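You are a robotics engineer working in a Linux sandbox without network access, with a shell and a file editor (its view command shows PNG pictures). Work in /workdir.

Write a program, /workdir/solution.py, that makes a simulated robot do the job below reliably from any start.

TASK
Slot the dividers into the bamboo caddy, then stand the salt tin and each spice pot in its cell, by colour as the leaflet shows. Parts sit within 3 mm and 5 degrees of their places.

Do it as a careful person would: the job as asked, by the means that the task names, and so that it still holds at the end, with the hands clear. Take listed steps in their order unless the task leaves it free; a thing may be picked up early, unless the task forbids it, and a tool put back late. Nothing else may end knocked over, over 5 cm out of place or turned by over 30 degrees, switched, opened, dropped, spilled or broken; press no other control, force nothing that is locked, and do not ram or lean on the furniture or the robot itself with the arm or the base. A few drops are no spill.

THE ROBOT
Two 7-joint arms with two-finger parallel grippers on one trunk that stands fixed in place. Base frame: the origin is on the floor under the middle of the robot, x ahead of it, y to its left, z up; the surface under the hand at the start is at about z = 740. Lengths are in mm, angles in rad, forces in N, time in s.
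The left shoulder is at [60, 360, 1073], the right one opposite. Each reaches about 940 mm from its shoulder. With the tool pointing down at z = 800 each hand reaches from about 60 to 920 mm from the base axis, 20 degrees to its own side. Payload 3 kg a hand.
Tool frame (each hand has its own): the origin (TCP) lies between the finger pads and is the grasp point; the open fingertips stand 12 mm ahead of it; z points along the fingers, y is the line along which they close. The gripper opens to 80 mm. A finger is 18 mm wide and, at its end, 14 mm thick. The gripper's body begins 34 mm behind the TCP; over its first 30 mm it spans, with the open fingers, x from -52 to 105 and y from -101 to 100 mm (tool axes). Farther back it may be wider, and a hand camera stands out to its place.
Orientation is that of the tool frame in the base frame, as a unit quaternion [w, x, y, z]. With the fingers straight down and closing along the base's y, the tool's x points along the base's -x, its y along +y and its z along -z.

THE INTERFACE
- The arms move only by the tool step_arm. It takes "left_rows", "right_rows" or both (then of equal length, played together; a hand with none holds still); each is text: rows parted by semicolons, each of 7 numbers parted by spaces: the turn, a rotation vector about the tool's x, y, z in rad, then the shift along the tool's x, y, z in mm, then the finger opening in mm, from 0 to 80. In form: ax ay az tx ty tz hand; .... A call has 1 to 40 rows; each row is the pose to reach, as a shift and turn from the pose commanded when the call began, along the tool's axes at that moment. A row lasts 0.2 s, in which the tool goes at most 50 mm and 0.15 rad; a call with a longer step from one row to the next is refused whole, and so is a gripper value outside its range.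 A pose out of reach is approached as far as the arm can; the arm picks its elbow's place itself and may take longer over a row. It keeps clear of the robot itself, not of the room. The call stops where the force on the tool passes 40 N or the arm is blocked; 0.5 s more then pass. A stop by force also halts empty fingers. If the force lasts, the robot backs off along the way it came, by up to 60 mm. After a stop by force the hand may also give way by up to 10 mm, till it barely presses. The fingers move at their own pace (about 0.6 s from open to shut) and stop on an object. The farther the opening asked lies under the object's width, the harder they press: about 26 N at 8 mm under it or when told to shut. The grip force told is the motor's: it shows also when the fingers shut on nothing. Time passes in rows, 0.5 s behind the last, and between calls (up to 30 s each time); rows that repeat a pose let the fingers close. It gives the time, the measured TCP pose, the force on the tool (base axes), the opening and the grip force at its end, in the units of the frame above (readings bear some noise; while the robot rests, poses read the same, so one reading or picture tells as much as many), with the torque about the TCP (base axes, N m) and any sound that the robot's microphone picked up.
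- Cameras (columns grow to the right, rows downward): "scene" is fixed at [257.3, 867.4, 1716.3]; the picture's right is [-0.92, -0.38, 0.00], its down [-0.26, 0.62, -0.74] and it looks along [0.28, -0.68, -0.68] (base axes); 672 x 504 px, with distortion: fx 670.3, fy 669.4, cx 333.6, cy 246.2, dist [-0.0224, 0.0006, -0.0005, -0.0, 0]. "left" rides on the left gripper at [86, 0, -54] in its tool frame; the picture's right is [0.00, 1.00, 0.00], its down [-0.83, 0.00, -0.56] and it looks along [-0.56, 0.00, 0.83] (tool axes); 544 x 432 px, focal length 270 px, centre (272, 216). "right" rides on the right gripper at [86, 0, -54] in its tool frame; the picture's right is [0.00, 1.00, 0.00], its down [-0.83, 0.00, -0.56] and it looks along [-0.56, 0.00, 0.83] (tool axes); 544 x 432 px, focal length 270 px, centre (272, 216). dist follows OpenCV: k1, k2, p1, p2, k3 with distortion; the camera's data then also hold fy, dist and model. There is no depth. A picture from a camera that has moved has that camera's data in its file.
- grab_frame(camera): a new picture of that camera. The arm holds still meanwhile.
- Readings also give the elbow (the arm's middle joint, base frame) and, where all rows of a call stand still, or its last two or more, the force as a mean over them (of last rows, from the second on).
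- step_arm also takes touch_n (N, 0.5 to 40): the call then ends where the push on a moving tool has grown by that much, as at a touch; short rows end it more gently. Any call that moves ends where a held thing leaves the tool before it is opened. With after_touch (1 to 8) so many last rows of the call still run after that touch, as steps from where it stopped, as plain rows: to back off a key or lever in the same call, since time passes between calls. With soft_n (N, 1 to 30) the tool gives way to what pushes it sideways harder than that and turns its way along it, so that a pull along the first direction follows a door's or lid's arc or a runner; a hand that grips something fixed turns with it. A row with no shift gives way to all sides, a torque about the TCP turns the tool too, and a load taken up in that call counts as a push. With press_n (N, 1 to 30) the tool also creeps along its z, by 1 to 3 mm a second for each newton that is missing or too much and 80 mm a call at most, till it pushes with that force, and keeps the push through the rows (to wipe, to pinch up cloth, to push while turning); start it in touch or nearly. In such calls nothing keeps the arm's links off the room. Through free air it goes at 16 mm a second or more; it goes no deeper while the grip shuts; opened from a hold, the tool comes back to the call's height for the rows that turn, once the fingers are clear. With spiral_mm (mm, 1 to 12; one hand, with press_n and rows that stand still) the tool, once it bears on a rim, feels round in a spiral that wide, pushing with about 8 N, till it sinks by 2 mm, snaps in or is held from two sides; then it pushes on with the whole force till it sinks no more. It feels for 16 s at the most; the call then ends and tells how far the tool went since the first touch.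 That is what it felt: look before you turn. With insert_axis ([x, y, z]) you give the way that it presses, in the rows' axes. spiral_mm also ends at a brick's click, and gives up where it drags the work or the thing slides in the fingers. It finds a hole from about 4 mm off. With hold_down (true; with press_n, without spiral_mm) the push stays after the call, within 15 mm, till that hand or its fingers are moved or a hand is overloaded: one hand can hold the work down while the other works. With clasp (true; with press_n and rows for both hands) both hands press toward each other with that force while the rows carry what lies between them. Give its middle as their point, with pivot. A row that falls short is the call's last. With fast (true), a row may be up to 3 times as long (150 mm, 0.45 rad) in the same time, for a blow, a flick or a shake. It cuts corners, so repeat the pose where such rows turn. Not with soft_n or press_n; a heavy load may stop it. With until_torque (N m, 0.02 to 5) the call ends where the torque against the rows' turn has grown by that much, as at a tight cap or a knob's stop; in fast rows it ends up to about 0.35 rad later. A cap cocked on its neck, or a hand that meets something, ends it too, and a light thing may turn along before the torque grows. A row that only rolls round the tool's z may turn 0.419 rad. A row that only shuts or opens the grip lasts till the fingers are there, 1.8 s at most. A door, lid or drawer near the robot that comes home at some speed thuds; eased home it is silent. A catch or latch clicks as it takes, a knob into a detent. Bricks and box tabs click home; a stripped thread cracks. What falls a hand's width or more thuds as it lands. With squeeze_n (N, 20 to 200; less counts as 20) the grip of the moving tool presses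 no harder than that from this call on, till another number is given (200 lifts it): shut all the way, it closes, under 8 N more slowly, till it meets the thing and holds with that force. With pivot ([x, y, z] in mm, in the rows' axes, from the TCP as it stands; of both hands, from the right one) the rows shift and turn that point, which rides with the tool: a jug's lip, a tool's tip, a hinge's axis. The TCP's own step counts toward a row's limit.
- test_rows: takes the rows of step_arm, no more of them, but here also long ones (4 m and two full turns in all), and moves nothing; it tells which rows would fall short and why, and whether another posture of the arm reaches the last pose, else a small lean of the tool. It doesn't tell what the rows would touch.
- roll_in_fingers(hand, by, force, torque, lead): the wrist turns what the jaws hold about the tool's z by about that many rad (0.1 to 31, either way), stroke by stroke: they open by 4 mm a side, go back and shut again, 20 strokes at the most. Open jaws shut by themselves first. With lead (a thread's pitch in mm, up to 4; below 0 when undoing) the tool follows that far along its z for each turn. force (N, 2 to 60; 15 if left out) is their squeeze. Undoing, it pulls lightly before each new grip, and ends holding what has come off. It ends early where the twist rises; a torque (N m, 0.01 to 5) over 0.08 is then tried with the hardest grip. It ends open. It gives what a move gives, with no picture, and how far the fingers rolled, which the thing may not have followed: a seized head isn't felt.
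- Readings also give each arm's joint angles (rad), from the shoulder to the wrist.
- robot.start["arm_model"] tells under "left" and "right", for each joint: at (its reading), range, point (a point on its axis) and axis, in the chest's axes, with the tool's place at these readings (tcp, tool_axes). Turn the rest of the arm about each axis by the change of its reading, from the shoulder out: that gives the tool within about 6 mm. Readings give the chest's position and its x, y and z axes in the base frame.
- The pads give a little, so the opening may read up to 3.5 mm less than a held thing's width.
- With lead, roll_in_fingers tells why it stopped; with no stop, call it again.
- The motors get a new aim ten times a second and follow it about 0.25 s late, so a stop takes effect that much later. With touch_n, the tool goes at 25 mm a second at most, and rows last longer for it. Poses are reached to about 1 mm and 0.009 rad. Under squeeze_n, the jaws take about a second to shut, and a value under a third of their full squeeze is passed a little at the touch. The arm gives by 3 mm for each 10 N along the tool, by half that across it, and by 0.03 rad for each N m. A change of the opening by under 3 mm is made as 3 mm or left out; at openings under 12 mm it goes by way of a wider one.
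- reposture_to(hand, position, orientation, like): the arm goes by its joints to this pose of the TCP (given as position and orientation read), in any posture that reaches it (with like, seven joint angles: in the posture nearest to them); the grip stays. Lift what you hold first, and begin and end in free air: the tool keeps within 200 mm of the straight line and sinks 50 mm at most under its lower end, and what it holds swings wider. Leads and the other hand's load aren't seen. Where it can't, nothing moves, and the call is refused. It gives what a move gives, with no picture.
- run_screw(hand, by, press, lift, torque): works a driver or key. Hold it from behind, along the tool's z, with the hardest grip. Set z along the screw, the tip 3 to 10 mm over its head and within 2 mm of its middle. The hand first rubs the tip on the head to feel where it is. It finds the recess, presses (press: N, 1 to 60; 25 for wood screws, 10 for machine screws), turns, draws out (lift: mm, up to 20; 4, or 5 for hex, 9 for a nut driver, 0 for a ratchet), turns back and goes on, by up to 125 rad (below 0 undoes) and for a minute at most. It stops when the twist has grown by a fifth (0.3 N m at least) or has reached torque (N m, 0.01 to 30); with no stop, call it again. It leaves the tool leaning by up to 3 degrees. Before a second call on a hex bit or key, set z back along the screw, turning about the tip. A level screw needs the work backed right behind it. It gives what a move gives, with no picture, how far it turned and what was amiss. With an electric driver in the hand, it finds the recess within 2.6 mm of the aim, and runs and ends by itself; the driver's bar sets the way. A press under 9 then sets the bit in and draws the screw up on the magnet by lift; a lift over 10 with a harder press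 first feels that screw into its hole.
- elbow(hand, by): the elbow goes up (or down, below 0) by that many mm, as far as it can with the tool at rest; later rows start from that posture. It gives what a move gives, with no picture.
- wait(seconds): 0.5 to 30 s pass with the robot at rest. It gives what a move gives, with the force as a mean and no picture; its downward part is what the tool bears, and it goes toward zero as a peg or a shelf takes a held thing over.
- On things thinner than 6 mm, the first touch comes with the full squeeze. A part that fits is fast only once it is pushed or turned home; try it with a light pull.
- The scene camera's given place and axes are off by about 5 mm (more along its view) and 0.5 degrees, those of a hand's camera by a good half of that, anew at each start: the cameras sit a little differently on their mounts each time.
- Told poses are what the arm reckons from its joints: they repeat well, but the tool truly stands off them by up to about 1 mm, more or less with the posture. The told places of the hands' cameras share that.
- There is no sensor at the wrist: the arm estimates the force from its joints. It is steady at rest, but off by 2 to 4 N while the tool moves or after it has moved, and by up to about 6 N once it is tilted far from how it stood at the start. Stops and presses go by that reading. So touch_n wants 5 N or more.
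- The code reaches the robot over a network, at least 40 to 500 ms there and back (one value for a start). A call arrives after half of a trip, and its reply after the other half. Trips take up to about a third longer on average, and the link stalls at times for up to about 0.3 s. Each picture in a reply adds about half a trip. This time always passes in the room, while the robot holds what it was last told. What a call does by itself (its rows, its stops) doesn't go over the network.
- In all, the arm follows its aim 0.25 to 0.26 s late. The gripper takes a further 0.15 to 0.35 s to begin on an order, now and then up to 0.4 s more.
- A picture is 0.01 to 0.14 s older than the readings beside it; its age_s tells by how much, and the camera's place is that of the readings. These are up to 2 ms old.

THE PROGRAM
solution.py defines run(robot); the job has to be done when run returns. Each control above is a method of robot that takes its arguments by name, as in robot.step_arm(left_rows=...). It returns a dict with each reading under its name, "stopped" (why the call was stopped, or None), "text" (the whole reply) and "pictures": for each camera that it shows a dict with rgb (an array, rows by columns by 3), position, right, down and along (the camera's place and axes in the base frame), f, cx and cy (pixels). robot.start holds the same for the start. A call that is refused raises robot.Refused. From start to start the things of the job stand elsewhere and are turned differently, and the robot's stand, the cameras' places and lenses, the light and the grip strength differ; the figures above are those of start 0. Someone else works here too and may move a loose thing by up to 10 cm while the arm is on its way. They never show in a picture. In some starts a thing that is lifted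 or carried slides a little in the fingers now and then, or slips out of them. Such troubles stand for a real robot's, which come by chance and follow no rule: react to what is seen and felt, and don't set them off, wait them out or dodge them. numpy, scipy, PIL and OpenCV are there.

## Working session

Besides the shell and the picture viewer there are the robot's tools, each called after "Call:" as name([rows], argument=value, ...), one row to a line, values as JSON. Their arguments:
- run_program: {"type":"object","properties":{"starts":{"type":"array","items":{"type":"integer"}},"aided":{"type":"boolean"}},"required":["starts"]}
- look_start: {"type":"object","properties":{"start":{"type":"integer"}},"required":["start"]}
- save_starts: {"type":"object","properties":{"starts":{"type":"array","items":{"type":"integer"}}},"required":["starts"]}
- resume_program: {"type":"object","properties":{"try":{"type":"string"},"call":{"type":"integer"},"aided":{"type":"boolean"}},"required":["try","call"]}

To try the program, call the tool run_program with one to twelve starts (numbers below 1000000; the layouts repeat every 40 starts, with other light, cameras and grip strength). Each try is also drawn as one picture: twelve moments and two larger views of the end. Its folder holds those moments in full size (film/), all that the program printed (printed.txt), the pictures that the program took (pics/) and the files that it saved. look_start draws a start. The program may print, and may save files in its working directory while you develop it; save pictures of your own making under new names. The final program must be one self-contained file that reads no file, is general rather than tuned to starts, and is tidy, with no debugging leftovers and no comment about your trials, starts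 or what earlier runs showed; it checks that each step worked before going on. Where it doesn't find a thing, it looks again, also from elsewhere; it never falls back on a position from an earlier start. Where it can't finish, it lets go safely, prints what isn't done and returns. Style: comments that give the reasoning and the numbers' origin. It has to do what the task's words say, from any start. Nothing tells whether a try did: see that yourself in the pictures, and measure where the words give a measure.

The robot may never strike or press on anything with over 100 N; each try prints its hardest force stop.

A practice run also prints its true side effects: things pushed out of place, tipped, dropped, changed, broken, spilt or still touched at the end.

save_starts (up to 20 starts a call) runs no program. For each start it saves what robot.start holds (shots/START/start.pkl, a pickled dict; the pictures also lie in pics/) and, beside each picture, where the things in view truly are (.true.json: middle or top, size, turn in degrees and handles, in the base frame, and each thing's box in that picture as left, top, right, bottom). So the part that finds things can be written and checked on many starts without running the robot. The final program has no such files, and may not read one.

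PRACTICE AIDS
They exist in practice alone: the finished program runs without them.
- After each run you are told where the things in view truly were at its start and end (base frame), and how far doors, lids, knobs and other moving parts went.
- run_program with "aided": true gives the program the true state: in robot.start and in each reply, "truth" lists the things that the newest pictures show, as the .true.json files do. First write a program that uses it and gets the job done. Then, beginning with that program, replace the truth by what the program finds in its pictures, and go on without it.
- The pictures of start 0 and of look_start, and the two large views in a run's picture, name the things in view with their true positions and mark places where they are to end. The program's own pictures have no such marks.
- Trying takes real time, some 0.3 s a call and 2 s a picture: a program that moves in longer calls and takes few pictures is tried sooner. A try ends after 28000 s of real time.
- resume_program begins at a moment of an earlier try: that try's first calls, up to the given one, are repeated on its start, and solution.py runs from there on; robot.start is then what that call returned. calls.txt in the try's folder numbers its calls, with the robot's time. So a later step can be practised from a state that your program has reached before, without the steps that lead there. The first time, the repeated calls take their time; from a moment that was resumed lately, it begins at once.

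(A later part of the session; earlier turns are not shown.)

```bash
cd /workdir && ls parts dev && wc -l parts/*.py dev/*.py && cat parts/10_geometry.py parts/20_parts.py
```

```text
dev:
base.py
colours.py
debug.py
e1.py
e2.py
e3.py
ed.py
leaf.pkl
lg.sh
mont.py
show.py
t1.py
t2.py
t3.py
t4.log
t4.py
t5.py
t6.py
t7.py
t8.py
vis.py

parts:
10_geometry.py
20_parts.py
30_vision.py
35_search.py
40_arm.py
50_plan.py
55_bench.py
60_job.py
   150 parts/10_geometry.py
   102 parts/20_parts.py
   246 parts/30_vision.py
   121 parts/35_search.py
   131 parts/40_arm.py
   143 parts/50_plan.py
   130 parts/55_bench.py
   413 parts/60_job.py
    45 dev/base.py
    45 dev/colours.py
   129 dev/debug.py
    24 dev/e1.py
    58 dev/e2.py
    21 dev/e3.py
     6 dev/ed.py
     8 dev/mont.py
    20 dev/show.py
    17 dev/t1.py
    36 dev/t2.py
    24 dev/t3.py
    21 dev/t4.py
    34 dev/t5.py
    15 dev/t6.py
    11 dev/t7.py
    11 dev/t8.py
    20 dev/vis.py
  1981 total
import functools
import itertools

import cv2
import numpy as np
from scipy.ndimage import gaussian_filter1d
from scipy.spatial import ConvexHull
from scipy.spatial.transform import Rotation

TABLE_Z = 740.0      # the work surface, from the robot's description
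HANDS = ("left", "right")


# ----------------------------------------------------------------------------
# Poses (4 x 4 matrices) and shapes
# ----------------------------------------------------------------------------

def pose(shift=(0, 0, 0), turn=(0, 0, 0)):
    """A pose from a shift and a rotation vector."""
    matrix = np.eye(4)
    matrix[:3, :3] = cv2.Rodrigues(np.array(turn, float))[0]
    matrix[:3, 3] = shift
    return matrix


def on_table(x, y, yaw=0.0):
    return pose((x, y, TABLE_Z), (0, 0, yaw))


def inverse(matrix):
    return np.linalg.inv(matrix)


def apply(matrix, points):
    return np.asarray(points, float) @ matrix[:3, :3].T + matrix[:3, 3]


def twist(matrix):
    """Shift and rotation vector of a pose, as six numbers."""
    return np.r_[matrix[:3, 3], Rotation.from_matrix(matrix[:3, :3]).as_rotvec()]


def shifted(matrix, shift):
    """The same pose, moved along the base axes."""
    return pose(shift) @ matrix


def at_height(matrix, z):
    return shifted(matrix, (0, 0, z - matrix[2, 3]))


def yaw_of(matrix):
    return np.arctan2(matrix[1, 0], matrix[0, 0])


def lean_of(matrix):
    """The angle between a pose's z axis and the vertical."""
    return np.arccos(np.clip(matrix[2, 2], -1, 1))


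def wrap(angle):
    return (angle + np.pi) % (2 * np.pi) - np.pi


def unit(vectors):
    return vectors / np.maximum(np.linalg.norm(vectors, axis=-1, keepdims=True), 1e-9)


def box(xs, ys, zs):
    return np.array(list(itertools.product(xs, ys, zs)), float)


def lathe(profile, sides=48):
    """The corners of a body of revolution; the profile lists (radius, height)."""
    angles = np.arange(sides) * 2 * np.pi / sides
    return np.array([(r * np.cos(a), r * np.sin(a), z) for r, z in profile for a in angles])


def rounded_box(length, width, radius, levels):
    """The corners of an upright box with round edges; the levels list (inset, height)."""
    return np.array([(sx * (length / 2 - radius + (radius - inset) * np.cos(a)),
                      sy * (width / 2 - radius + (radius - inset) * np.sin(a)), z)
                     for inset, z in levels for sx in (-1, 1) for sy in (-1, 1)
                     for a in np.linspace(0, np.pi / 2, 5)])


def plank(x0, x1, z0, z1, half, lead_ins=()):
    """An upright board along x. The lead-ins name corners (x, z) that are chamfered."""
    outline = []
    for x, z in itertools.product((x0, x1), (z0, z1)):
        if (x, z) in lead_ins:
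            outline += [(x + LEAD_IN * np.sign(x0 + x1 - 2 * x), z), (x, z + LEAD_IN * np.sign(z0 + z1 - 2 * z))]
        else:
            outline.append((x, z))
    return np.array([(x, y, z) for x, z in outline for y in (-half, half)], float)


class Shape:
    """A rigid thing made of convex pieces, with points along its edges to fit pictures to."""

    def __init__(self, pieces, spacing=4.0):
        hulls = [ConvexHull(piece) for piece in pieces]
        self.pieces, self.corners = pieces, np.vstack(pieces)
        self.planes = [np.unique(hull.equations.round(6), axis=0) for hull in hulls]
        self.centre = (self.corners.min(0) + self.corners.max(0)) / 2
        self.size = np.ptp(self.corners, axis=0)
        self.radius = np.linalg.norm(self.corners - self.centre, axis=1).max()
        rows = []
        for index, hull in enumerate(hulls):
            edges = np.array(list(self._edge_points(hull, spacing)))
            # Where two pieces meet there is a seam or a hollow corner, and no clean edge.
            for other, planes in enumerate(self.planes):
                if other != index:
                    edges = edges[(edges[:, 0] @ planes[:, :3].T + planes[:, 3]).max(1) > 0.05]
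            rows.append(edges)
        self.points, self.tangents, self.face_a, self.face_b = np.vstack(rows).transpose(1, 0, 2)
        self.sharp = (self.face_a * self.face_b).sum(1) < 0.3
        self.faint = False       # whether the edges inside its outline often fail to show

    @staticmethod
    def _edge_points(hull, spacing):
        for face, neighbours in enumerate(hull.neighbors):
            for corner, other in enumerate(neighbours):
                a, b = hull.equations[face, :3], hull.equations[other, :3]
                if other > face and a @ b < 0.9999:
                    start, end = hull.points[np.delete(hull.simplices[face], corner)]
                    count = max(1, round(np.linalg.norm(end - start) / spacing))
                    for k in range(count):
                        yield start + (end - start) * (k + 0.5) / count, unit(end - start), a, b

    def hides(self, eye, points, margin):
        """Which points this shape, grown by the margin, hides from the eye (all in its frame)."""
        rays = points - eye
        along = np.clip(rays @ (self.centre - eye) / (rays * rays).sum(1), 0, 1)
        near = np.linalg.norm(eye + along[:, None] * rays - self.centre, axis=1) < self.radius + margin + 1
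        hidden = np.zeros(len(points), bool)
        if near.any():
            for planes in self.planes:
                height = planes[:, :3] @ eye + planes[:, 3] - margin
                rate = rays[near] @ planes[:, :3].T
                cross = -height / np.where(np.abs(rate) < 1e-9, 1e-9, rate)
                enter = np.where(rate < -1e-9, cross, 0).max(1)
                hidden[near] |= enter < np.where(rate < -1e-9, 1, np.minimum(cross, 1)).min(1)
        return hidden

    def gap(self, points):
        """A lower bound of each point's distance from the shape (in its frame); below 0 inside."""
        return np.min([(points @ planes[:, :3].T + planes[:, 3]).max(1) for planes in self.planes], axis=0)


# ----------------------------------------------------------------------------
# The parts. All sizes were measured from close pictures; each part's origin
# lies in the middle of its underside, with x along its length.
# ----------------------------------------------------------------------------

SLOT = 7.0           # width of grooves and notches; the dividers are 6 thick
LEAD_IN = 1.5        # chamfer at the mouths of the slots and at the dividers' lower corners
FLOOR, RIM = 6.0, 46.0     # of the caddy, over its underside
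HOLDER_FLOOR = 8.0


def caddy_pieces():
    """Outer walls 6 thick, lined with 4 mm boards that leave the grooves open between them.

    Seen from the front (the side with the plate and three grooves), x runs right and y back.
    """
    pieces = [box((-121, 121), (-61, 61), (0, FLOOR))]
    pieces += [box((-127, 127), (s * 61, s * 67), (0, RIM)) for s in (-1, 1)]
    pieces += [box((s * 121, s * 127), (-61, 61), (0, RIM)) for s in (-1, 1)]
    for yaw, offset, half, grooves in ((0, 59, 121, (-60, 60)), (0, -59, 121, (-60, 0, 60)),
                                       (np.pi / 2, 119, 57, (0,)), (np.pi / 2, -119, 57, (0,))):
        ends = [-half] + [groove + s * SLOT / 2 for groove in grooves for s in (-1, 1)] + [half]
        for x0, x1 in zip(ends[::2], ends[1::2]):
            liner = plank(x0, x1, FLOOR, RIM, 2, [(x, RIM) for x in (x0, x1) if abs(x) != half])
            pieces.append(apply(pose(turn=(0, 0, yaw)) @ pose((0, offset, 0)), liner))
    return pieces


def divider_pieces(length, lower_notches=(), upper_notches=()):
    """A board 6 thick and 40 high, with notches to half its height at the given x."""
    pieces = []
    for z0, z1, edge, notches in ((0, 20, 0, lower_notches), (20, 40, 40, upper_notches)):
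        ends = [-length / 2] + [notch + s * SLOT / 2 for notch in notches for s in (-1, 1)] + [length / 2]
        for x0, x1 in zip(ends[::2], ends[1::2]):
            if x1 > x0:
                pieces.append(plank(x0, x1, z0, z1, 3, [(x, edge) for x in (x0, x1) if edge == 0 or abs(x) < length / 2]))
    return pieces


def finger_pieces(opening):
    """The pads, and the shanks that slant outward from them, in the tool's frame."""
    pad = box((-9, 9), (0, 14), (-6, 12))
    shank = np.vstack([box((-9, 9), (6, 14), (-6,)), box((-11, 11), (14, 27), (-24, -45))])
    return [(piece + (0, opening / 2, 0)) * (1, s, 1) for s in (-1, 1) for piece in (pad, shank)]


@functools.cache
def fingers_shape(opening):
    return Shape(finger_pieces(opening), 30)


@functools.cache
def hand_shape(opening):
    """All of the gripper: fingers, body, the block on its back, camera with its stay, wrist."""
    return Shape(finger_pieces(opening) + [
        box((-30, 30), (-101, 101), (-34, -115)), box((-52, -30), (-19, 19), (-43, -85)),
        np.vstack([box((72, 110), (-16, 16), (-56, -72)), box((84, 98), (-16, 16), (-42,)), box((30,), (-8, 8), (-98,))]),
        lathe([(60, -115), (60, -270)], 8)], 8)


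class Kind:
    """A sort of part: its exact shape, a plain one for keeping clear of it, and how to hold it."""

    def __init__(self, pieces, hull=None, turns=(0, np.pi), spacing=4.0,
                 width=6.0, tip_depth=22.0, grip_spots=(0,), grip_line=0.0):
        self.shape = Shape(pieces, spacing)
        corners = self.shape.corners
        self.hull = Shape(hull or [box(*zip(corners.min(0), corners.max(0)))], 8)
        self.height = self.shape.size[2]
        self.turns = turns                 # the turns about z that leave it the same
        self.width = width                 # between the fingers
        self.tip_depth = tip_depth         # how far the fingertips reach down from its top
        self.grip_spots = grip_spots       # at which x the fingers may take it,
        self.grip_line = grip_line         # and at which y


CADDY_WALLS = [box(xs, ys, (0, RIM)) for s in (-1, 1)
               for xs, ys in (((-127, 127), (s * 57, s * 67)), ((s * 117, s * 127), (-57, 57)))]
CADDY = Kind(caddy_pieces(), caddy_pieces()[:1] + CADDY_WALLS, width=10, grip_spots=(-30, 30, -90, 90), grip_line=-62)
# The grip spots keep the fingers off the upper notches, and inside the cells once the divider is home.
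LONG = Kind(divider_pieces(241, upper_notches=(-60, 0, 60)), spacing=2.5, grip_spots=(-15, 15, -30, 30, -45, 45, -76, 76))
CROSS = Kind(divider_pieces(121, lower_notches=(0,)), spacing=2.5, grip_spots=(-22, 22, -32, 32))
SHORT = Kind(divider_pieces(63.5, lower_notches=(28.75,)), turns=(0,), spacing=2.0, grip_spots=(-1, -7, 5))   # +x end: a tab
DIVIDERS = (LONG, CROSS, SHORT)
# A pot is held by its cap, 18 high: between the bodies of pots in their cells no finger fits.
POT_PROFILES = ([(23, 0), (25, 2), (25, 58), (18.5, 68)], [(19, 68), (19, 86)])
POT = Kind([lathe(profile) for profile in POT_PROFILES], [lathe(profile, 16) for profile in POT_PROFILES],
           turns=tuple(np.radians(range(0, 360, 15))), width=38, tip_depth=17)
POT.shape.faint = True
TIN = Kind([rounded_box(108, 48, 4, [(2, 0), (0, 2), (0, 72)]),
            rounded_box(109, 49, 5, [(0.5, 72), (0, 73), (0, 80), (2, 82)])]
           + [box((-50, 50), (s * 24, s * 24.2), (2, 29)) for s in (-1, 1)],         # its teal bands
           width=49, tip_depth=26, grip_spots=(0, -15, 15))

# The leaflet is a sheet of 420 x 300 that leans back by 30 degrees on a foot 193 deep;
# its origin is under the middle of its lower edge.
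SHEET = pose((0, 0, 5), (-np.pi / 6, 0, 0))
SHEET_CORNERS = apply(SHEET, box((-210, 210), (0, 1), (0, 300)))
LEAFLET = Kind([SHEET_CORNERS], [np.vstack([SHEET_CORNERS, box((-210, 210), (0, 193), (0,))])], turns=(0,), spacing=8)


TABLE = Shape([box((0, 1200), (-900, 900), (TABLE_Z - 200, TABLE_Z))], 400)
```

```bash
cd /workdir && cat parts/30_vision.py parts/35_search.py
```

```text
# ----------------------------------------------------------------------------
# Pictures
# ----------------------------------------------------------------------------

def ramp(values, zero, one):
    return np.clip((values - zero) / (one - zero), 0, 1)


# Each colour as soft bounds on hue (degrees), saturation and brightness, all taken after
# dividing by the grey of the table, which removes a camera's colour cast and exposure.
def hue_band(h, low, high, soft=1.5):
    return ramp(h, low - soft, low + soft) * ramp(h, high + soft, high - soft)


COLOURS = {
    "red": lambda h, s, v: hue_band(h, -15, 13) * ramp(s, 0.4, 0.55) * ramp(v, 0.3, 0.45),
    "orange": lambda h, s, v: hue_band(h, 14, 30.5) * ramp(s, 0.58, 0.72) * ramp(v, 0.55, 0.8),
    "yellow": lambda h, s, v: hue_band(h, 40.5, 62) * ramp(s, 0.55, 0.7),
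    "green": lambda h, s, v: hue_band(h, 75, 140) * ramp(s, 0.22, 0.35),
    "blue": lambda h, s, v: hue_band(h, 205, 245) * ramp(s, 0.28, 0.42),
    "teal": lambda h, s, v: hue_band(h, 160, 203) * ramp(s, 0.25, 0.4),
    "black": lambda h, s, v: ramp(v, 0.62, 0.46) * ramp(s * np.minimum(v * 4, 1), 0.42, 0.3),
    "white": lambda h, s, v: ramp(v, 1.05, 1.25) * ramp(s, 0.28, 0.18),
    "pale": lambda h, s, v: ramp(v, 1.12, 1.32) * ramp(s, 0.24, 0.15),
    "wood": lambda h, s, v: hue_band(h, 10, 62) * ramp(s, 0.25, 0.4),
    "bamboo": lambda h, s, v: hue_band(h, 29.5, 42) * ramp(s, 0.33, 0.47),
    "walnut": lambda h, s, v: hue_band(h, 5, 31) * ramp(s, 0.3, 0.44) * ramp(s * v, 0.85, 0.7),
}


class Camera:
    """What is known of a camera beyond what its pictures tell: its true seat and its grey."""

    def __init__(self, told_seat=None):
        self.told_seat = told_seat    # hand cameras: the told pose in the tool's frame
        self.error = np.eye(4)        # the true pose in the frame of the told one
        self.grey = None


class Picture:
    def __init__(self, data, camera, opening=None):
        self.data, self.camera = data, camera
        self.told = told_pose(data)
        self.rgb = np.asarray(data["rgb"], np.float32)
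        self.tool = self.told @ inverse(camera.told_seat)
        self.blockers = [(fingers_shape(round(opening)), self.tool)]
        camera.grey = self._table_grey()
        self.hsv = cv2.cvtColor(cv2.GaussianBlur(self.rgb, (0, 0), 0.7) / camera.grey, cv2.COLOR_RGB2HSV)
        self.hsv[..., 0] = (self.hsv[..., 0] + 40) % 360 - 40     # keeps the reds in one piece
        self._masks = {}

    @property
    def eye(self):
        return self.told @ self.camera.error

    def project(self, points):
        """Pixels of points in the base frame, and whether they fall into the picture."""
        local = apply(inverse(self.eye), points)
        plane = local[..., :2] / np.maximum(local[..., 2:], 1)
        pixels = plane * self.data["f"] + (self.data["cx"] - 0.5, self.data["cy"] - 0.5)
        inside = (local[..., 2] > 10) & (pixels > 3).all(-1) & (pixels < np.array(self.rgb.shape[1::-1]) - 4).all(-1)
        return pixels, inside

    def _table_grey(self):
        """The colour of the table: the most common tint among the nearly grey spots on it."""
        grid = box(np.arange(330, 900, 6), np.arange(-450, 520, 6), [TABLE_Z])
        pixels, inside = self.project(grid)
        for shape, place in self.blockers:
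            inside[inside] = ~shape.hides(apply(inverse(place), self.eye[:3, 3]), apply(inverse(place), grid[inside]), 5)
        spots = sample(cv2.blur(self.rgb, (3, 3)), pixels[inside]) + 1 if inside.any() else np.ones((0, 3))
        tint = spots / spots.mean(1, keepdims=True)
        known = self.camera.grey
        guess = np.array([1.04, 1.0, 0.96]) if known is None else known / known.mean()
        for width in (0.16, 0.07, 0.05)[known is not None:]:
            close = (np.abs(tint - guess).max(1) < width) & (spots.mean(1) > 45)
            if close.sum() < 150:
                return np.float32(guess * 130) if known is None else known
            guess = np.median(tint[close], axis=0)
        return np.float32(guess * np.median(spots[close].mean(1)))

    def mask(self, colour):
        if colour not in self._masks:
            self._masks[colour] = np.float32(COLOURS[colour](*np.moveaxis(self.hsv, 2, 0)))
        return self._masks[colour]

    def uncovered(self, others):
        """A map of the pixels that neither the fingers nor the given (shape, pose) pairs cover."""
        free = np.ones(self.rgb.shape[:2], np.float32)
        for margin, group in ((14, self.blockers), (2, others)):
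            for shape, place in group:
                for piece in shape.pieces:
                    corners = apply(place, piece)
                    corners = corners[apply(inverse(self.eye), corners)[:, 2] > 5]
                    if len(corners):
                        outline = cv2.convexHull(np.int32(np.round(np.clip(self.project(corners)[0], -9000, 9000))))
                        cv2.fillConvexPoly(free, outline, 0)
                        cv2.polylines(free, [outline], True, 0, 2 * margin)
        return free

    def edges(self, shape, place, others):
        """The shape's edge points that should show here: points, pixels, outward normals
        in the picture, and whether each lies on the outline."""
        eye = apply(inverse(place), self.eye[:3, 3])
        rays = unit(eye - shape.points)
        a, b = (rays * shape.face_a).sum(1), (rays * shape.face_b).sum(1)
        outline = (a > 0) != (b > 0)
        keep = np.flatnonzero(outline | (shape.sharp & (a > 0) & (b > 0)))
        keep = keep[self.project(apply(place, shape.points[keep]))[1]]
        keep = keep[~shape.hides(eye, shape.points[keep], -0.15)]
        for other, where in others + self.blockers:
            into = inverse(where) @ place
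            keep = keep[~other.hides(apply(into, eye), apply(into, shape.points[keep]), 2.0)]
        points = shape.points[keep]
        pixels = self.project(apply(place, points))[0]
        along = unit(self.project(apply(place, points + 0.1 * shape.tangents[keep]))[0] - pixels)
        normals = along[:, ::-1] * (1, -1)
        beside = points + unit(shape.face_a + shape.face_b)[keep]
        outward = self.project(apply(place, beside))[0] - pixels
        normals *= np.where((normals * outward).sum(1) < 0, -1, 1)[:, None]
        return points, pixels, normals, outline[keep] & ~shape.hides(eye, eye + 4 * (beside - eye), -0.15)

    def colour_steps(self, pixels, normals, reach, colour):
        """How far along each normal the colour ends, and how clearly (0 to 1)."""
        steps = np.arange(-reach - 4, reach + 4.5)
        profile = sample(self.mask(colour), pixels[:, None] + steps[:, None] * normals[:, None])
        drop = -gaussian_filter1d(profile, 1.5, axis=1, order=1, mode="nearest") * 3.8
        offsets, heights = best_peaks(drop, steps, reach)
        return offsets, ramp(heights, 0.25, 0.7)

    def contrast_steps(self, pixels, normals, reach):
        """The same for any change of colour or brightness, to a fraction of a pixel."""
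        steps = np.arange(-reach - 3, reach + 3.25, 0.5)
        line = pixels[:, None] + steps[:, None] * normals[:, None]
        side = (normals[:, ::-1] * (1, -1))[:, None]
        profile = sum(sample(self.rgb, line + k * side) for k in (-1.2, 0, 1.2)) / 3
        slope = gaussian_filter1d(profile, 1.6, axis=1, order=1, mode="nearest") * 2
        offsets, heights = best_peaks(np.linalg.norm(slope, axis=2), steps, reach)
        return offsets, ramp(heights, 3, 12)      # grey levels a pixel; the grain gives about 2


def told_pose(data):
    matrix = pose(data["position"])
    matrix[:3, :3] = Rotation.from_matrix(np.array([data["right"], data["down"], data["along"]]).T).as_matrix()
    return matrix


def sample(image, pixels):
    """The image's values at pixels of any array shape, interpolated."""
    flat = np.float32(pixels).reshape(-1, 2)
    rows = np.pad(flat, ((0, 1024 - len(flat) % 1024), (0, 0))).reshape(-1, 1024, 2)
    values = cv2.remap(image, rows, None, cv2.INTER_LINEAR, borderMode=cv2.BORDER_REPLICATE)
    return values.reshape(-1, *image.shape[2:])[:len(flat)].reshape(*pixels.shape[:-1], *image.shape[2:])


def best_peaks(curves, steps, reach):
    """Place and height of each curve's best peak within reach; near ones are preferred."""
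    left, middle, right = curves[:, :-2], curves[:, 1:-1], curves[:, 2:]
    at = steps[1:-1]
    merit = middle * ((middle >= left) & (middle > right) & (np.abs(at) <= reach)) * np.exp(-(at / reach) ** 2)
    rows, best = np.arange(len(curves)), merit.argmax(1)
    a, b, c = left[rows, best], middle[rows, best], right[rows, best]
    part = np.clip(0.5 * (a - c) / np.minimum(a - 2 * b + c, -1e-6), -0.5, 0.5)
    return at[best] + part * (steps[1] - steps[0]), b * (merit[rows, best] > 0)


# Spreads (mm, rad) of a pose about its first guess, along and about x, y, z.
STANDING = (30, 30, 0.4, 0.002, 0.002, 0.3)
ARM_SLACK = np.array([0.4, 0.4, 0.4, 0.001, 0.001, 0.001])     # the told pose against the true one
SEAT_SPREAD = np.array([3, 3, 3, 0.006, 0.006, 0.006])        # a hand camera on its mount


class Fit:
    """A fitted pose, with how many edge points were found there out of how many should show."""

    def __init__(self, place, count, expected):
        self.place, self.count, self.expected = place, count, expected
        self.support = count / max(expected, 1)


def fit(shape, colour, guess, pictures, others=(), spread=STANDING, frame=None, doubt=6.0, calibrate=False):
    """Fit a shape's pose to the edges in pictures, beginning at a guess that is off by about doubt mm.

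    The first rounds follow the outline of the shape's colour, which cannot be mistaken from
    afar; the last ones follow the exact edges. The spread holds in the given frame (else the
    shape's own). Each picture's pose has some slack, and with calibrate the camera's seat is
    fitted too.
    """
    frame = guess if frame is None else frame
    inside_frame = inverse(frame) @ guess
    camera, seat = pictures[0].camera, pictures[0].camera.error
    slack = ARM_SLACK * (1 if len(pictures) > 1 else 1e-3)
    weights = np.concatenate([spread, SEAT_SPREAD * (1 if calibrate else 1e-4), np.tile(slack, len(pictures))]) ** -2.0
    state = np.zeros((len(pictures) + 2, 6))
    told = [picture.told for picture in pictures]
    rounds = [(doubt * k, True) for k in (1.5, 1, 0.6, 0.4) if doubt * k > 1.2] + [(0, False)] * 4
    for number, (wide, by_colour) in enumerate(rounds):
        moved = frame @ pose(state[0, :3], state[0, 3:])
        place = moved @ inside_frame
        blocks, terms = [], []
        for index, picture in enumerate(pictures):
            points, pixels, normals, outline = picture.edges(shape, place, list(others))
            if by_colour and colour:
                points, pixels, normals, outline = points[outline], pixels[outline], normals[outline], outline[outline]
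            if len(points) == 0:
                continue
            local = apply(inverse(picture.eye) @ place, points)
            zoom = picture.data["f"] / np.median(local[:, 2])        # pixels a millimetre
            reach = np.ceil(np.clip(wide * zoom, 3, 40))
            if by_colour and colour:
                offsets, clear = picture.colour_steps(pixels, normals, reach, colour)
            else:
                reach = 2 if number >= len(rounds) - 2 else reach
                offsets, clear = picture.contrast_steps(pixels, normals, reach)
            # How the pixel moves along its normal as the point moves in the camera's frame.
            pull = np.c_[normals, -(normals * local[:, :2]).sum(1) / local[:, 2]] * picture.data["f"] / local[:, 2:]
            in_frame = pull @ (inverse(picture.eye) @ moved)[:3, :3]
            block = np.zeros((len(points), len(state), 6))
            block[:, 0] = np.c_[in_frame, np.cross(apply(inside_frame, points), in_frame)]
            block[:, 1] = block[:, index + 2] = -np.c_[pull, np.cross(local, pull)]
            blocks.append(block.reshape(len(points), -1))
            # An edge counts as found within a pixel, or from close by within half a millimetre.
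            terms.append(np.broadcast_arrays(offsets, clear, reach / 4, max(1, zoom / 2), outline | (not shape.faint)))
        if not blocks:
            result = Fit(guess, 0, 0)
            break
        jacobian = np.vstack(blocks)
        errors, clarity, scales, limits, judged = np.hstack(terms)
        step = np.zeros(state.size)
        for _ in range(4):
            # Neighbouring points share their errors, so each counts as if twice as noisy.
            trust = clarity / (1 + ((errors - jacobian @ step) / scales) ** 2) ** 1.5 / (2 * scales) ** 2
            normal = (jacobian.T * trust) @ jacobian + np.diag(weights)
            step = np.linalg.solve(normal, jacobian.T @ (trust * errors) - weights * state.ravel())
        state += step.reshape(state.shape)
        camera.error = seat @ pose(state[1, :3], state[1, 3:])
        for picture, original, shift in zip(pictures, told, state[2:]):
            picture.told = original @ pose(shift[:3], shift[3:])
        found = (np.abs(errors - jacobian @ step) < limits) & (clarity > 0.1)
        result = Fit(frame @ pose(state[0, :3], state[0, 3:]) @ inside_frame, int(found @ judged), int(judged.sum()))
    for picture, original in zip(pictures, told):
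        picture.told = original
    if not calibrate:
        camera.error = seat
    return result


# ----------------------------------------------------------------------------
# Searching the table
# ----------------------------------------------------------------------------

WORK_AREA = ((300, 1010), (-520, 580))     # what the hands can reach of the table


def spots(colour, points, facing=(0, 0, 0), wanted=True):
    """Points of a thing where a colour should (or should not) show when seen from the facing side."""
    return colour, np.asarray(points, float), np.broadcast_to(np.asarray(facing, float), np.shape(points)), wanted


def surround(colour, corners, margin=7.0):
    """Spots just outside a thing: beyond its top on the far side, before its foot on the near side."""
    angles = np.arange(16) * np.pi / 8
    outward = np.c_[np.cos(angles), np.sin(angles), np.zeros(16)]
    low, high = corners.min(0), corners.max(0)
    rim = np.clip((low + high) / 2 + outward * (high - low) * 0.6, low, high)
    outward = unit(np.isclose(rim, high) * (1.0, 1.0, 0) - np.isclose(rim, low) * (1.0, 1.0, 0) + 0.01 * outward)
    rim += margin * outward
    return [spots(colour, rim * (1, 1, 0) + (0, 0, z), side * outward, False) for z, side in ((high[2], -1), (low[2], 1))]


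@functools.cache
def signature(kind, colour, rest):
    """The spots by which a thing is known when it rests in the given way."""
    shape, resting = kind.shape, rest_pose(kind, rest)
    if kind is LEAFLET:
        facing = -SHEET[:3, 1]
        paper = np.vstack([box(np.linspace(-195, 195, 7), (0,), (8, 93, 181)), box((-190, 15, 190), (0,), (30, 60))])
        wood = np.vstack([box(np.linspace(40, 162, 5), (0,), (13, 45, 77)), [(-140, 0, 36), (-85, 0, 24), (-160, 0, 220), (-135, 0, 215)]])
        beside = np.vstack([box((-222, 222), (0,), (10, 40, 70)), box(np.linspace(-195, 195, 7), (0,), (-18,))])
        return [spots("white", apply(SHEET, paper), facing), spots("wood", apply(SHEET, wood), facing),
                spots("white", apply(SHEET, beside), facing, False)]
    if kind is TIN:
        # Only its sunlit top face is sure to be whiter than the table; the bands tell it from paper.
        corners = apply(resting, shape.corners)
        low, high = corners.min(0) + 6, corners.max(0) - 6
        top = box(np.linspace(low[0], high[0], 5), np.linspace(low[1], high[1], 3), (high[2] + 6,))
        bands = [spots("teal", apply(resting, box((-42, -15, 15, 42), (s * 24,), (9, 22))), s * resting[:3, 1] - (0, 0, 0.2)) for s in (-1, 1)]
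        return [spots("pale", top)] + bands + surround("pale", corners)[:1]
    inner = shape.centre + (np.random.default_rng(0).random((4000, 3)) - 0.5) * shape.size
    inner = inner[shape.gap(inner) < (-2 if kind is not POT else -4)][:48]
    return [spots(colour, apply(resting, inner))] + surround(colour, apply(resting, shape.corners))


def rest_pose(kind, rest):
    """A thing's pose over the table's spot (0, 0) when it stands, stands in the holder or lies."""
    if rest in ("standing", "racked"):
        return pose((0, 0, HOLDER_FLOOR if rest == "racked" else 0))
    turned = pose(turn={"lying": (np.pi / 2, 0, 0), "lying over": (-np.pi / 2, 0, 0), "on end": (0, np.pi / 2, 0),
                        "upside down": (np.pi, 0, 0)}[rest])
    corners = apply(turned, kind.shape.corners)
    return shifted(turned, -np.r_[(corners.min(0) + corners.max(0))[:2] / 2, corners[:, 2].min()])


def shares(marks, places, pictures, free):
    """For each place (x, y, yaw): how many spots show their colour and how many are in view,
    first of the unwanted spots, then of the wanted ones."""
    cos, sin = np.cos(places[:, 2:]), np.sin(places[:, 2:])

    def turned(vectors):
        x, y, z = vectors.T
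        return np.stack([cos * x - sin * y, sin * x + cos * y, 0 * cos + z], axis=-1)

    hits, counts = np.zeros((2, 2, len(places)))
    for colour, points, facing, wanted in marks:
        world = turned(points) + np.c_[places[:, :2], np.full(len(places), TABLE_Z)][:, None]
        facing = turned(facing)
        for picture, unexplained in zip(pictures, free):
            pixels, seen = picture.project(world)
            seen = (seen & ((facing * (picture.eye[:3, 3] - world)).sum(-1) >= 0)) * sample(unexplained, pixels)
            hits[int(wanted)] += (seen * sample(picture.mask(colour), pixels)).sum(1)
            counts[int(wanted)] += seen.sum(1)
    return hits, counts


def likeness(marks, places, pictures, free):
    """The share of wanted spots that show their colour, less that of the unwanted ones."""
    hits, counts = shares(marks, places, pictures, free)
    # The added counts keep a place that is hardly in view from scoring by luck.
    return hits[1] / (counts[1] + 8) - (hits[0] + 0.5) / (counts[0] + 2)


def search(kind, colour, pictures, others, rests=("standing",), area=WORK_AREA):
    """Find a thing in pictures; what the other (shape, pose) pairs cover is left out.

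    A grid of places is scored by colour, and the best few are fitted. Gives a Fit or None.
    """
    free = [picture.uncovered(others) for picture in pictures]
    step = 5.0 if kind in DIVIDERS else 7.0 if kind in (POT, TIN) else 14.0
    grid = box(np.arange(*area[0], step), np.arange(*area[1], step), (0,))
    best, best_merit = None, 0.0
    for rest in rests:
        marks, resting = signature(kind, colour, rest), rest_pose(kind, rest)
        if kind is LEAFLET:       # it faces the robot from the far side of the table
            cells, yaws = grid[grid[:, 0] > 700], np.radians(np.arange(-114, -65, 4))
        else:                     # keep the cells whose middle shows the colour, then try all turns there
            heart = marks[0][1].mean(0) if kind is TIN else apply(resting, kind.shape.centre)
            cells = grid[shares([spots(marks[0][0], [heart])], grid, pictures, free)[0][1] > 0.5]
            half_turn = kind.turns != (0,) and rest in ("standing", "racked")
            yaws = [0.0] if kind is POT and half_turn else np.arange(0, np.pi * (1 if half_turn else 2), 1.4 * step / kind.shape.radius)
        if len(cells) == 0:
            continue
        places = np.array([(x, y, yaw) for x, y, _ in cells for yaw in yaws])
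        scores = np.concatenate([likeness(marks, part, pictures, free) for part in np.array_split(places, len(places) // 2000 + 1)])
        for _ in range(3):
            x, y, yaw = places[scores.argmax()]
            if scores.max() < max(0.3, 0.8 * best_merit):
                break
            scores[np.hypot(places[:, 0] - x, places[:, 1] - y) < 25] = 0
            frame = on_table(x, y, yaw)
            found = fit(kind.shape, "wood" if kind is CADDY else colour, frame @ resting, pictures, others, frame=frame, doubt=step)
            frame = found.place @ inverse(resting)
            found.likeness = likeness(marks, np.array([(*frame[:2, 3], yaw_of(frame))]), pictures, free)[0]
            found.rest = rest
            if found.likeness * found.support > best_merit:
                best, best_merit = found, found.likeness * found.support
    return best
```

```bash
cd /workdir && cat parts/40_arm.py parts/50_plan.py
```

```text
# ----------------------------------------------------------------------------
# The arms
# ----------------------------------------------------------------------------

FINGERS_DOWN = pose(turn=(0, np.pi, 0))      # with the camera toward the robot
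# From the arm's model: upper arm and forearm span 719 mm when straight, the wrist lies 207 mm
# behind the TCP and 88 mm to its side, and the last joint turns 164 degrees either way.
FULL_STRETCH, WRIST_BACK, WRIST_ASIDE, ROLL_RANGE = 719.0, 207.0, 88.0, np.radians(164)
ROW_SHIFT, ROW_TURN = 40.0, 0.13             # a little under what a row may ask
TOUCH = 7.0                                  # clear of the 2 to 4 N by which the force is off in motion


class Trouble(Exception):
    """A step did not go as planned, so the table has to be looked at again."""


def hand_pose(position, yaw=0.0, pitch=0.0, spin=0.0):
    """Fingers down, pitched about the line along which they close, then spun about themselves."""
    return pose(position, (0, 0, yaw)) @ pose(turn=(0, pitch, 0)) @ pose(turn=(0, 0, spin)) @ FINGERS_DOWN


def apart(first, second):
    """The distance and the angle between two poses."""
    return np.linalg.norm(twist(inverse(first) @ second).reshape(2, 3), axis=1)


class Arm:
    def __init__(self, robot, hand):
        self.robot, self.hand = robot, hand
        self.side = 1 if hand == "left" else -1
        self.shoulder = np.array(robot.start["chest position"]) + (60, 360 * self.side, 0)
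        self.opening = 80.0
        self.load, self.held = None, None      # the thing in the fingers, and its pose in the tool's frame
        self._read(robot.start)
        self.aim = self.tool                   # the pose last commanded, from which rows count
        self.camera = Camera(inverse(self.tool) @ told_pose(robot.start["pictures"][hand]))

    def _read(self, reply):
        w, x, y, z = reply[self.hand + "_orientation"]
        self.tool = pose(reply[self.hand + "_position"], Rotation.from_quat((x, y, z, w)).as_rotvec())
        self.width = reply[self.hand + "_grip_width"]

    def bearing(self, point):
        return np.arctan2(point[1] - self.shoulder[1], point[0] - self.shoulder[0])

    def roll(self, tool):
        """How far the last joint stands from the middle of its range, which lies 45 degrees inward."""
        yaw = np.arctan2(-tool[0, 1], tool[1, 1])
        return wrap(yaw - self.bearing(tool[:3, 3]) + self.side * np.pi / 4)

    def stretch(self, tool):
        """The distance from shoulder to wrist."""
        axis, flange = tool[:3, 2], tool[:3, 3] - WRIST_BACK * tool[:3, 2] - self.shoulder
        return np.linalg.norm(flange - WRIST_ASIDE * unit(flange - (flange @ axis) * axis))

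    def reaches(self, tool):
        return 240 < self.stretch(tool) < FULL_STRETCH - 8 and abs(self.roll(tool)) < ROLL_RANGE - 0.2

    def line(self, start, end, step=ROW_SHIFT):
        """Poses on the straight way to the end, turning the way round that the last joint allows."""
        yaw = self.roll(end) - self.roll(start) + wrap(self.bearing(end[:3, 3]) - self.bearing(start[:3, 3]))
        rest = twist(inverse(pose(turn=(0, 0, yaw)) @ start) @ end)[3:]
        shift = end[:3, 3] - start[:3, 3]
        count = int(max(np.linalg.norm(shift) / step, (abs(yaw) + np.linalg.norm(rest)) / ROW_TURN)) + 1
        facing = shifted(start, -start[:3, 3])
        return [pose(start[:3, 3] + part * shift, (0, 0, part * yaw)) @ facing @ pose(turn=part * rest)
                for part in np.arange(1, count + 1) / count]

    def rows(self, poses):
        steps = (twist(inverse(self.aim) @ place) for place in poses)
        text = "; ".join(" ".join(f"{value:.5f}" for value in (*step[3:], *step[:3], self.opening)) for step in steps)
        return {self.hand + "_rows": text}

    def meets_other(self, goal):
        """Whether the robot would hold this arm back from the other on the straight way to the goal."""
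        return "other arm" in self.robot.test_rows(**self.rows(self.line(self.aim, goal, 20)))["text"]

    def follow(self, poses, **options):
        """Play poses as rows. Gives the reason if the motion was stopped, else None."""
        while poses:
            # A call takes 40 rows, and a rotation vector wraps at half a turn.
            batch = list(itertools.takewhile(lambda place: apart(self.aim, place)[1] < 2.8, poses[:40]))
            try:
                reply = self.robot.step_arm(**self.rows(batch), **options)
            except self.robot.Refused as refusal:
                raise Trouble(f"a move of the {self.hand} arm was refused: {refusal}") from refusal
            self._read(reply)
            self.aim, poses = batch[-1], poses[len(batch):]
            # After a stop, or where the arm fell short, the rows count from where it stands.
            if reply["stopped"] or (apart(self.aim, self.tool) > (2.5, 0.02)).any():
                self.aim = self.tool
            if reply["stopped"]:
                return reply["stopped"]
        return None

    def move(self, *waypoints, step=ROW_SHIFT, **options):
        """Go through free air. The arm lags a row and a bit behind, so it rests at each corner."""
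        poses, start = [], self.aim
        for end in waypoints:
            poses += self.line(start, end, step) + [end]
            start = end
        stopped = self.follow(poses, **options)
        if stopped or (apart(start, self.tool) > (6, 0.06)).any():
            raise Trouble(f"the {self.hand} arm did not arrive: {stopped or 'it fell short'}")

    def feel_down(self, z, force=TOUCH, step=5.0):
        """Sink until the TCP is at this height or the push has grown by force. Gives what is left of the way."""
        self.follow(self.line(self.aim, shifted(self.aim, (0, 0, z - self.tool[2, 3])), step), touch_n=force)
        return self.tool[2, 3] - z

    def centre(self, point, target):
        """Shift level until a point of the tool stands over the target.

        The arm takes up its aim in steps of about 1 mm, so half of that is the best to be had,
        and the aim is nudged by less than a step so that the right one is not skipped.
        """
        for _ in range(5):
            miss = (target - apply(self.tool, point)) * (1, 1, 0)
            if np.abs(miss).max() < 0.55:
                break
            miss *= np.abs(miss) > 0.4
            self.follow([shifted(self.aim, np.sign(miss) * np.maximum(np.abs(miss) - 0.5, 0.5))] * 2)

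        self.opening = float(opening)
        self.follow([self.aim] * 2)

    def look(self):
        picture = Picture(self.robot.grab_frame(camera=self.hand)["pictures"][self.hand], self.camera, self.width)
        self.tool = picture.tool       # the same pose as the readings, but told with more digits
        return picture
# ----------------------------------------------------------------------------
# Planning: which hand takes a thing how, and by which way it gets there
# ----------------------------------------------------------------------------

# Hands and loads travel 30 mm over the tallest thing of the job, a pot in its cell, wherever
# the things were last seen: someone may have moved one into the way.
SAFE_Z = TABLE_Z + FLOOR + POT.height + 30
ROOM = 16.0          # more clearance than this is not worth any effort
APPROACH = 24.0      # the fingers come down this much wider than a part, 12 mm a side
RELEASE = 9.0        # and open by this much to let go; the next cap is 22 mm away, a finger 14 thick
STEEPEST = np.radians(52)        # leaning farther, the wrist comes too near the table


def clearance(body, obstacles, enough=ROOM):
    """The least gap between two lists of (shape, pose), up to enough."""
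    least = enough
    for (shape, place), (other, where) in itertools.product(body, obstacles):
        into = inverse(where) @ place
        for solid, points in ((other, apply(into, shape.points)), (shape, apply(inverse(into), other.points))):
            near = points[(np.abs(points - solid.centre) < solid.size / 2 + least).all(1)]
            if len(near):
                least = min(least, solid.gap(near).min())
    return least


def body_of(arm, tool):
    """The hand at this pose, with what it holds."""
    hand = [(hand_shape(round(arm.opening if arm.load is None else arm.load.kind.width)), tool)]
    return hand + ([(arm.load.kind.hull, tool @ arm.held)] if arm.load else [])


def lifted(arm, tool):
    """The pose straight above, if need be, at which hand and load are over SAFE_Z."""
    lowest = min(apply(place, shape.corners)[:, 2].min() for shape, place in body_of(arm, tool))
    return shifted(tool, (0, 0, max(0.0, SAFE_Z - lowest)))


def route(arm, goal, tall):
    """Waypoints up, across and down to the goal. To pass the tall obstacles, the hand draws back or rises."""
    ends = [lifted(arm, arm.aim), lifted(arm, goal)]
    needed = min(clearance(body_of(arm, end), tall) for end in ends) - 2
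    for back, rise in ((0, 0), (60, 0), (0, 60), (130, 0), (60, 120), (200, 60), (130, 190)):
        detour = [shifted(end, (-back, 0, rise)) for end in ends] if back or rise else []
        points = [arm.aim, ends[0], *detour, ends[1], goal]
        path = [tool for start, end in itertools.pairwise(points[1:-1]) for tool in arm.line(start, end)]
        if all(arm.stretch(tool) < FULL_STRETCH and clearance(body_of(arm, tool), tall) > needed for tool in path):
            return [end for start, end in itertools.pairwise(points) if not np.allclose(start, end)]
    raise Trouble(f"the {arm.hand} arm has no free way")


def strain(arm, tool):
    """A cost for working near the limits of an arm; a pitch of 10 degrees costs 1."""
    level = abs(tool[2, 1]) < 0.13 and -tool[2, 2] > np.cos(STEEPEST)       # the fingers close level, from above
    if not (level and arm.reaches(tool) and arm.reaches(shifted(tool, (0, 0, 120)))):
        return np.inf
    return 3 * ramp(arm.stretch(tool), FULL_STRETCH - 45, FULL_STRETCH - 8) ** 2 + (arm.roll(tool) / 2.2) ** 4


def best_tool(arm, kind, place, grip, opening, obstacles):
    """Of the tool poses that have a part at this place in this grip, the best, and its cost."""
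    tools = [place @ pose(turn=(0, 0, turn)) @ grip for turn in kind.turns]
    best, least = None, np.inf
    for cost, tool in sorted(((strain(arm, tool), tool) for tool in tools), key=lambda pair: pair[0]):
        if cost >= least:
            break
        hand = [(hand_shape(round(opening)), tool)]
        gap = clearance(hand, obstacles)
        cost += 5 * (1 - gap / ROOM) ** 2
        if cost < least and gap > 1.5 and clearance(hand, [(kind.hull, place)]) > 2:
            best, least = tool, cost
    return best, least


def grips(kind):
    """The ways to hold a part, as (cost, tool pose in the part's frame), cheapest first.

    Pitching the hand about the line along which it closes keeps the pads flat on the part
    and adds up to 120 mm of reach. The steep pitches serve for a pot that lies on its side.
    """
    found = []
    steepest = 90 if kind is POT else 40
    for degrees, along in itertools.product(range(-steepest, steepest + 1, 10), kind.grip_spots):
        pitch = np.radians(degrees)
        tip = 12 * np.cos(pitch) + 9 * abs(np.sin(pitch))        # the finger's lowest corner, under the TCP
        for flip in (0, np.pi) if kind in (SHORT, CADDY) else (0,):
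            found.append((abs(degrees / 10) ** 1.4 + abs(along) / 12,
                          hand_pose((along, kind.grip_line, kind.height - kind.tip_depth + tip), flip, pitch)))
    return sorted(found, key=lambda pair: pair[0])


def plan_carry(arms, kind, start, goal, obstacles):
    """The best (arm, tool pose at the start) for taking a part from start to goal, or None."""
    best, least = None, np.inf
    for (cost, grip), arm in itertools.product(grips(kind), arms):
        if cost >= least:
            break
        tool, to_pick = best_tool(arm, kind, start, grip, kind.width + APPROACH, obstacles)
        if cost + to_pick < least:
            total = cost + to_pick + best_tool(arm, kind, goal, grip, kind.width + RELEASE, obstacles)[1]
            if total < least:
                best, least = (arm, tool), total
    return best


def looking_at(arm, point, distance, yaw, lean, spin=0.0, slant=0.42):
    """The tool pose from which the camera sees the point at this slant to the tool's z.

    The part of the picture that the fingers leave free lies about 0.42 rad off the tool's z.
    """
    seen_at = arm.camera.told_seat[:3, 3] + distance * np.array([-np.sin(slant), 0, np.cos(slant)])
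    return lifted(arm, hand_pose(point, yaw, -lean, spin) @ pose(-seen_at))


def can_hover(arm, tool, tall):
    return arm.reaches(tool) and arm.stretch(tool) < FULL_STRETCH - 20 and clearance(body_of(arm, tool), tall) >= ROOM


def viewpoint(arm, point, spin, distance, tall, slant=0.42):
    """A pose for looking down at a point, or None. The hand leans out only as far as the reach demands."""
    tools = (looking_at(arm, point, distance, arm.bearing(point), lean, spin, slant) for lean in np.radians((0, 10, 20, 30, 40)))
    return next((tool for tool in tools if can_hover(arm, tool, tall)), None)


def watch_post(arm, shape, place, hands, room, tall, low):
    """A pose from which to watch a divider from the side, or None.

    It lies as low as is safe, to see under the hand that works, and leaves that hand so much
    room at each of its given poses. It shows as much as may be of the upright edges, which
    tell where the divider is along its length; the low things on the table may hide them.
    """
    uprights = apply(place, shape.points[np.abs(shape.tangents[:, 2]) > 0.9])
    centre = apply(place, shape.centre)
    posts = []
    for distance, degrees in itertools.product(range(230, 451, 20), range(-60, 61, 10)):
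        yaw = arm.bearing(centre) + np.radians(degrees)
        tool = looking_at(arm, centre, distance, yaw, np.radians(45), slant=0.7)
        eye, shown = apply(tool, arm.camera.told_seat[:3, 3]), np.ones(len(uprights), bool)
        for other, where in hands[:1] + low:
            shown &= ~other.hides(apply(inverse(where), eye), apply(inverse(where), uprights), 2)
        posts.append((shown.mean() * np.sin(yaw - yaw_of(place)) ** 2 / distance * (1 - (degrees / 130) ** 2), tool))
    posts.sort(key=lambda post: -post[0])
    return next((tool for _, tool in posts
                 if clearance(body_of(arm, tool), hands, room) >= room and can_hover(arm, tool, tall)), None)
```

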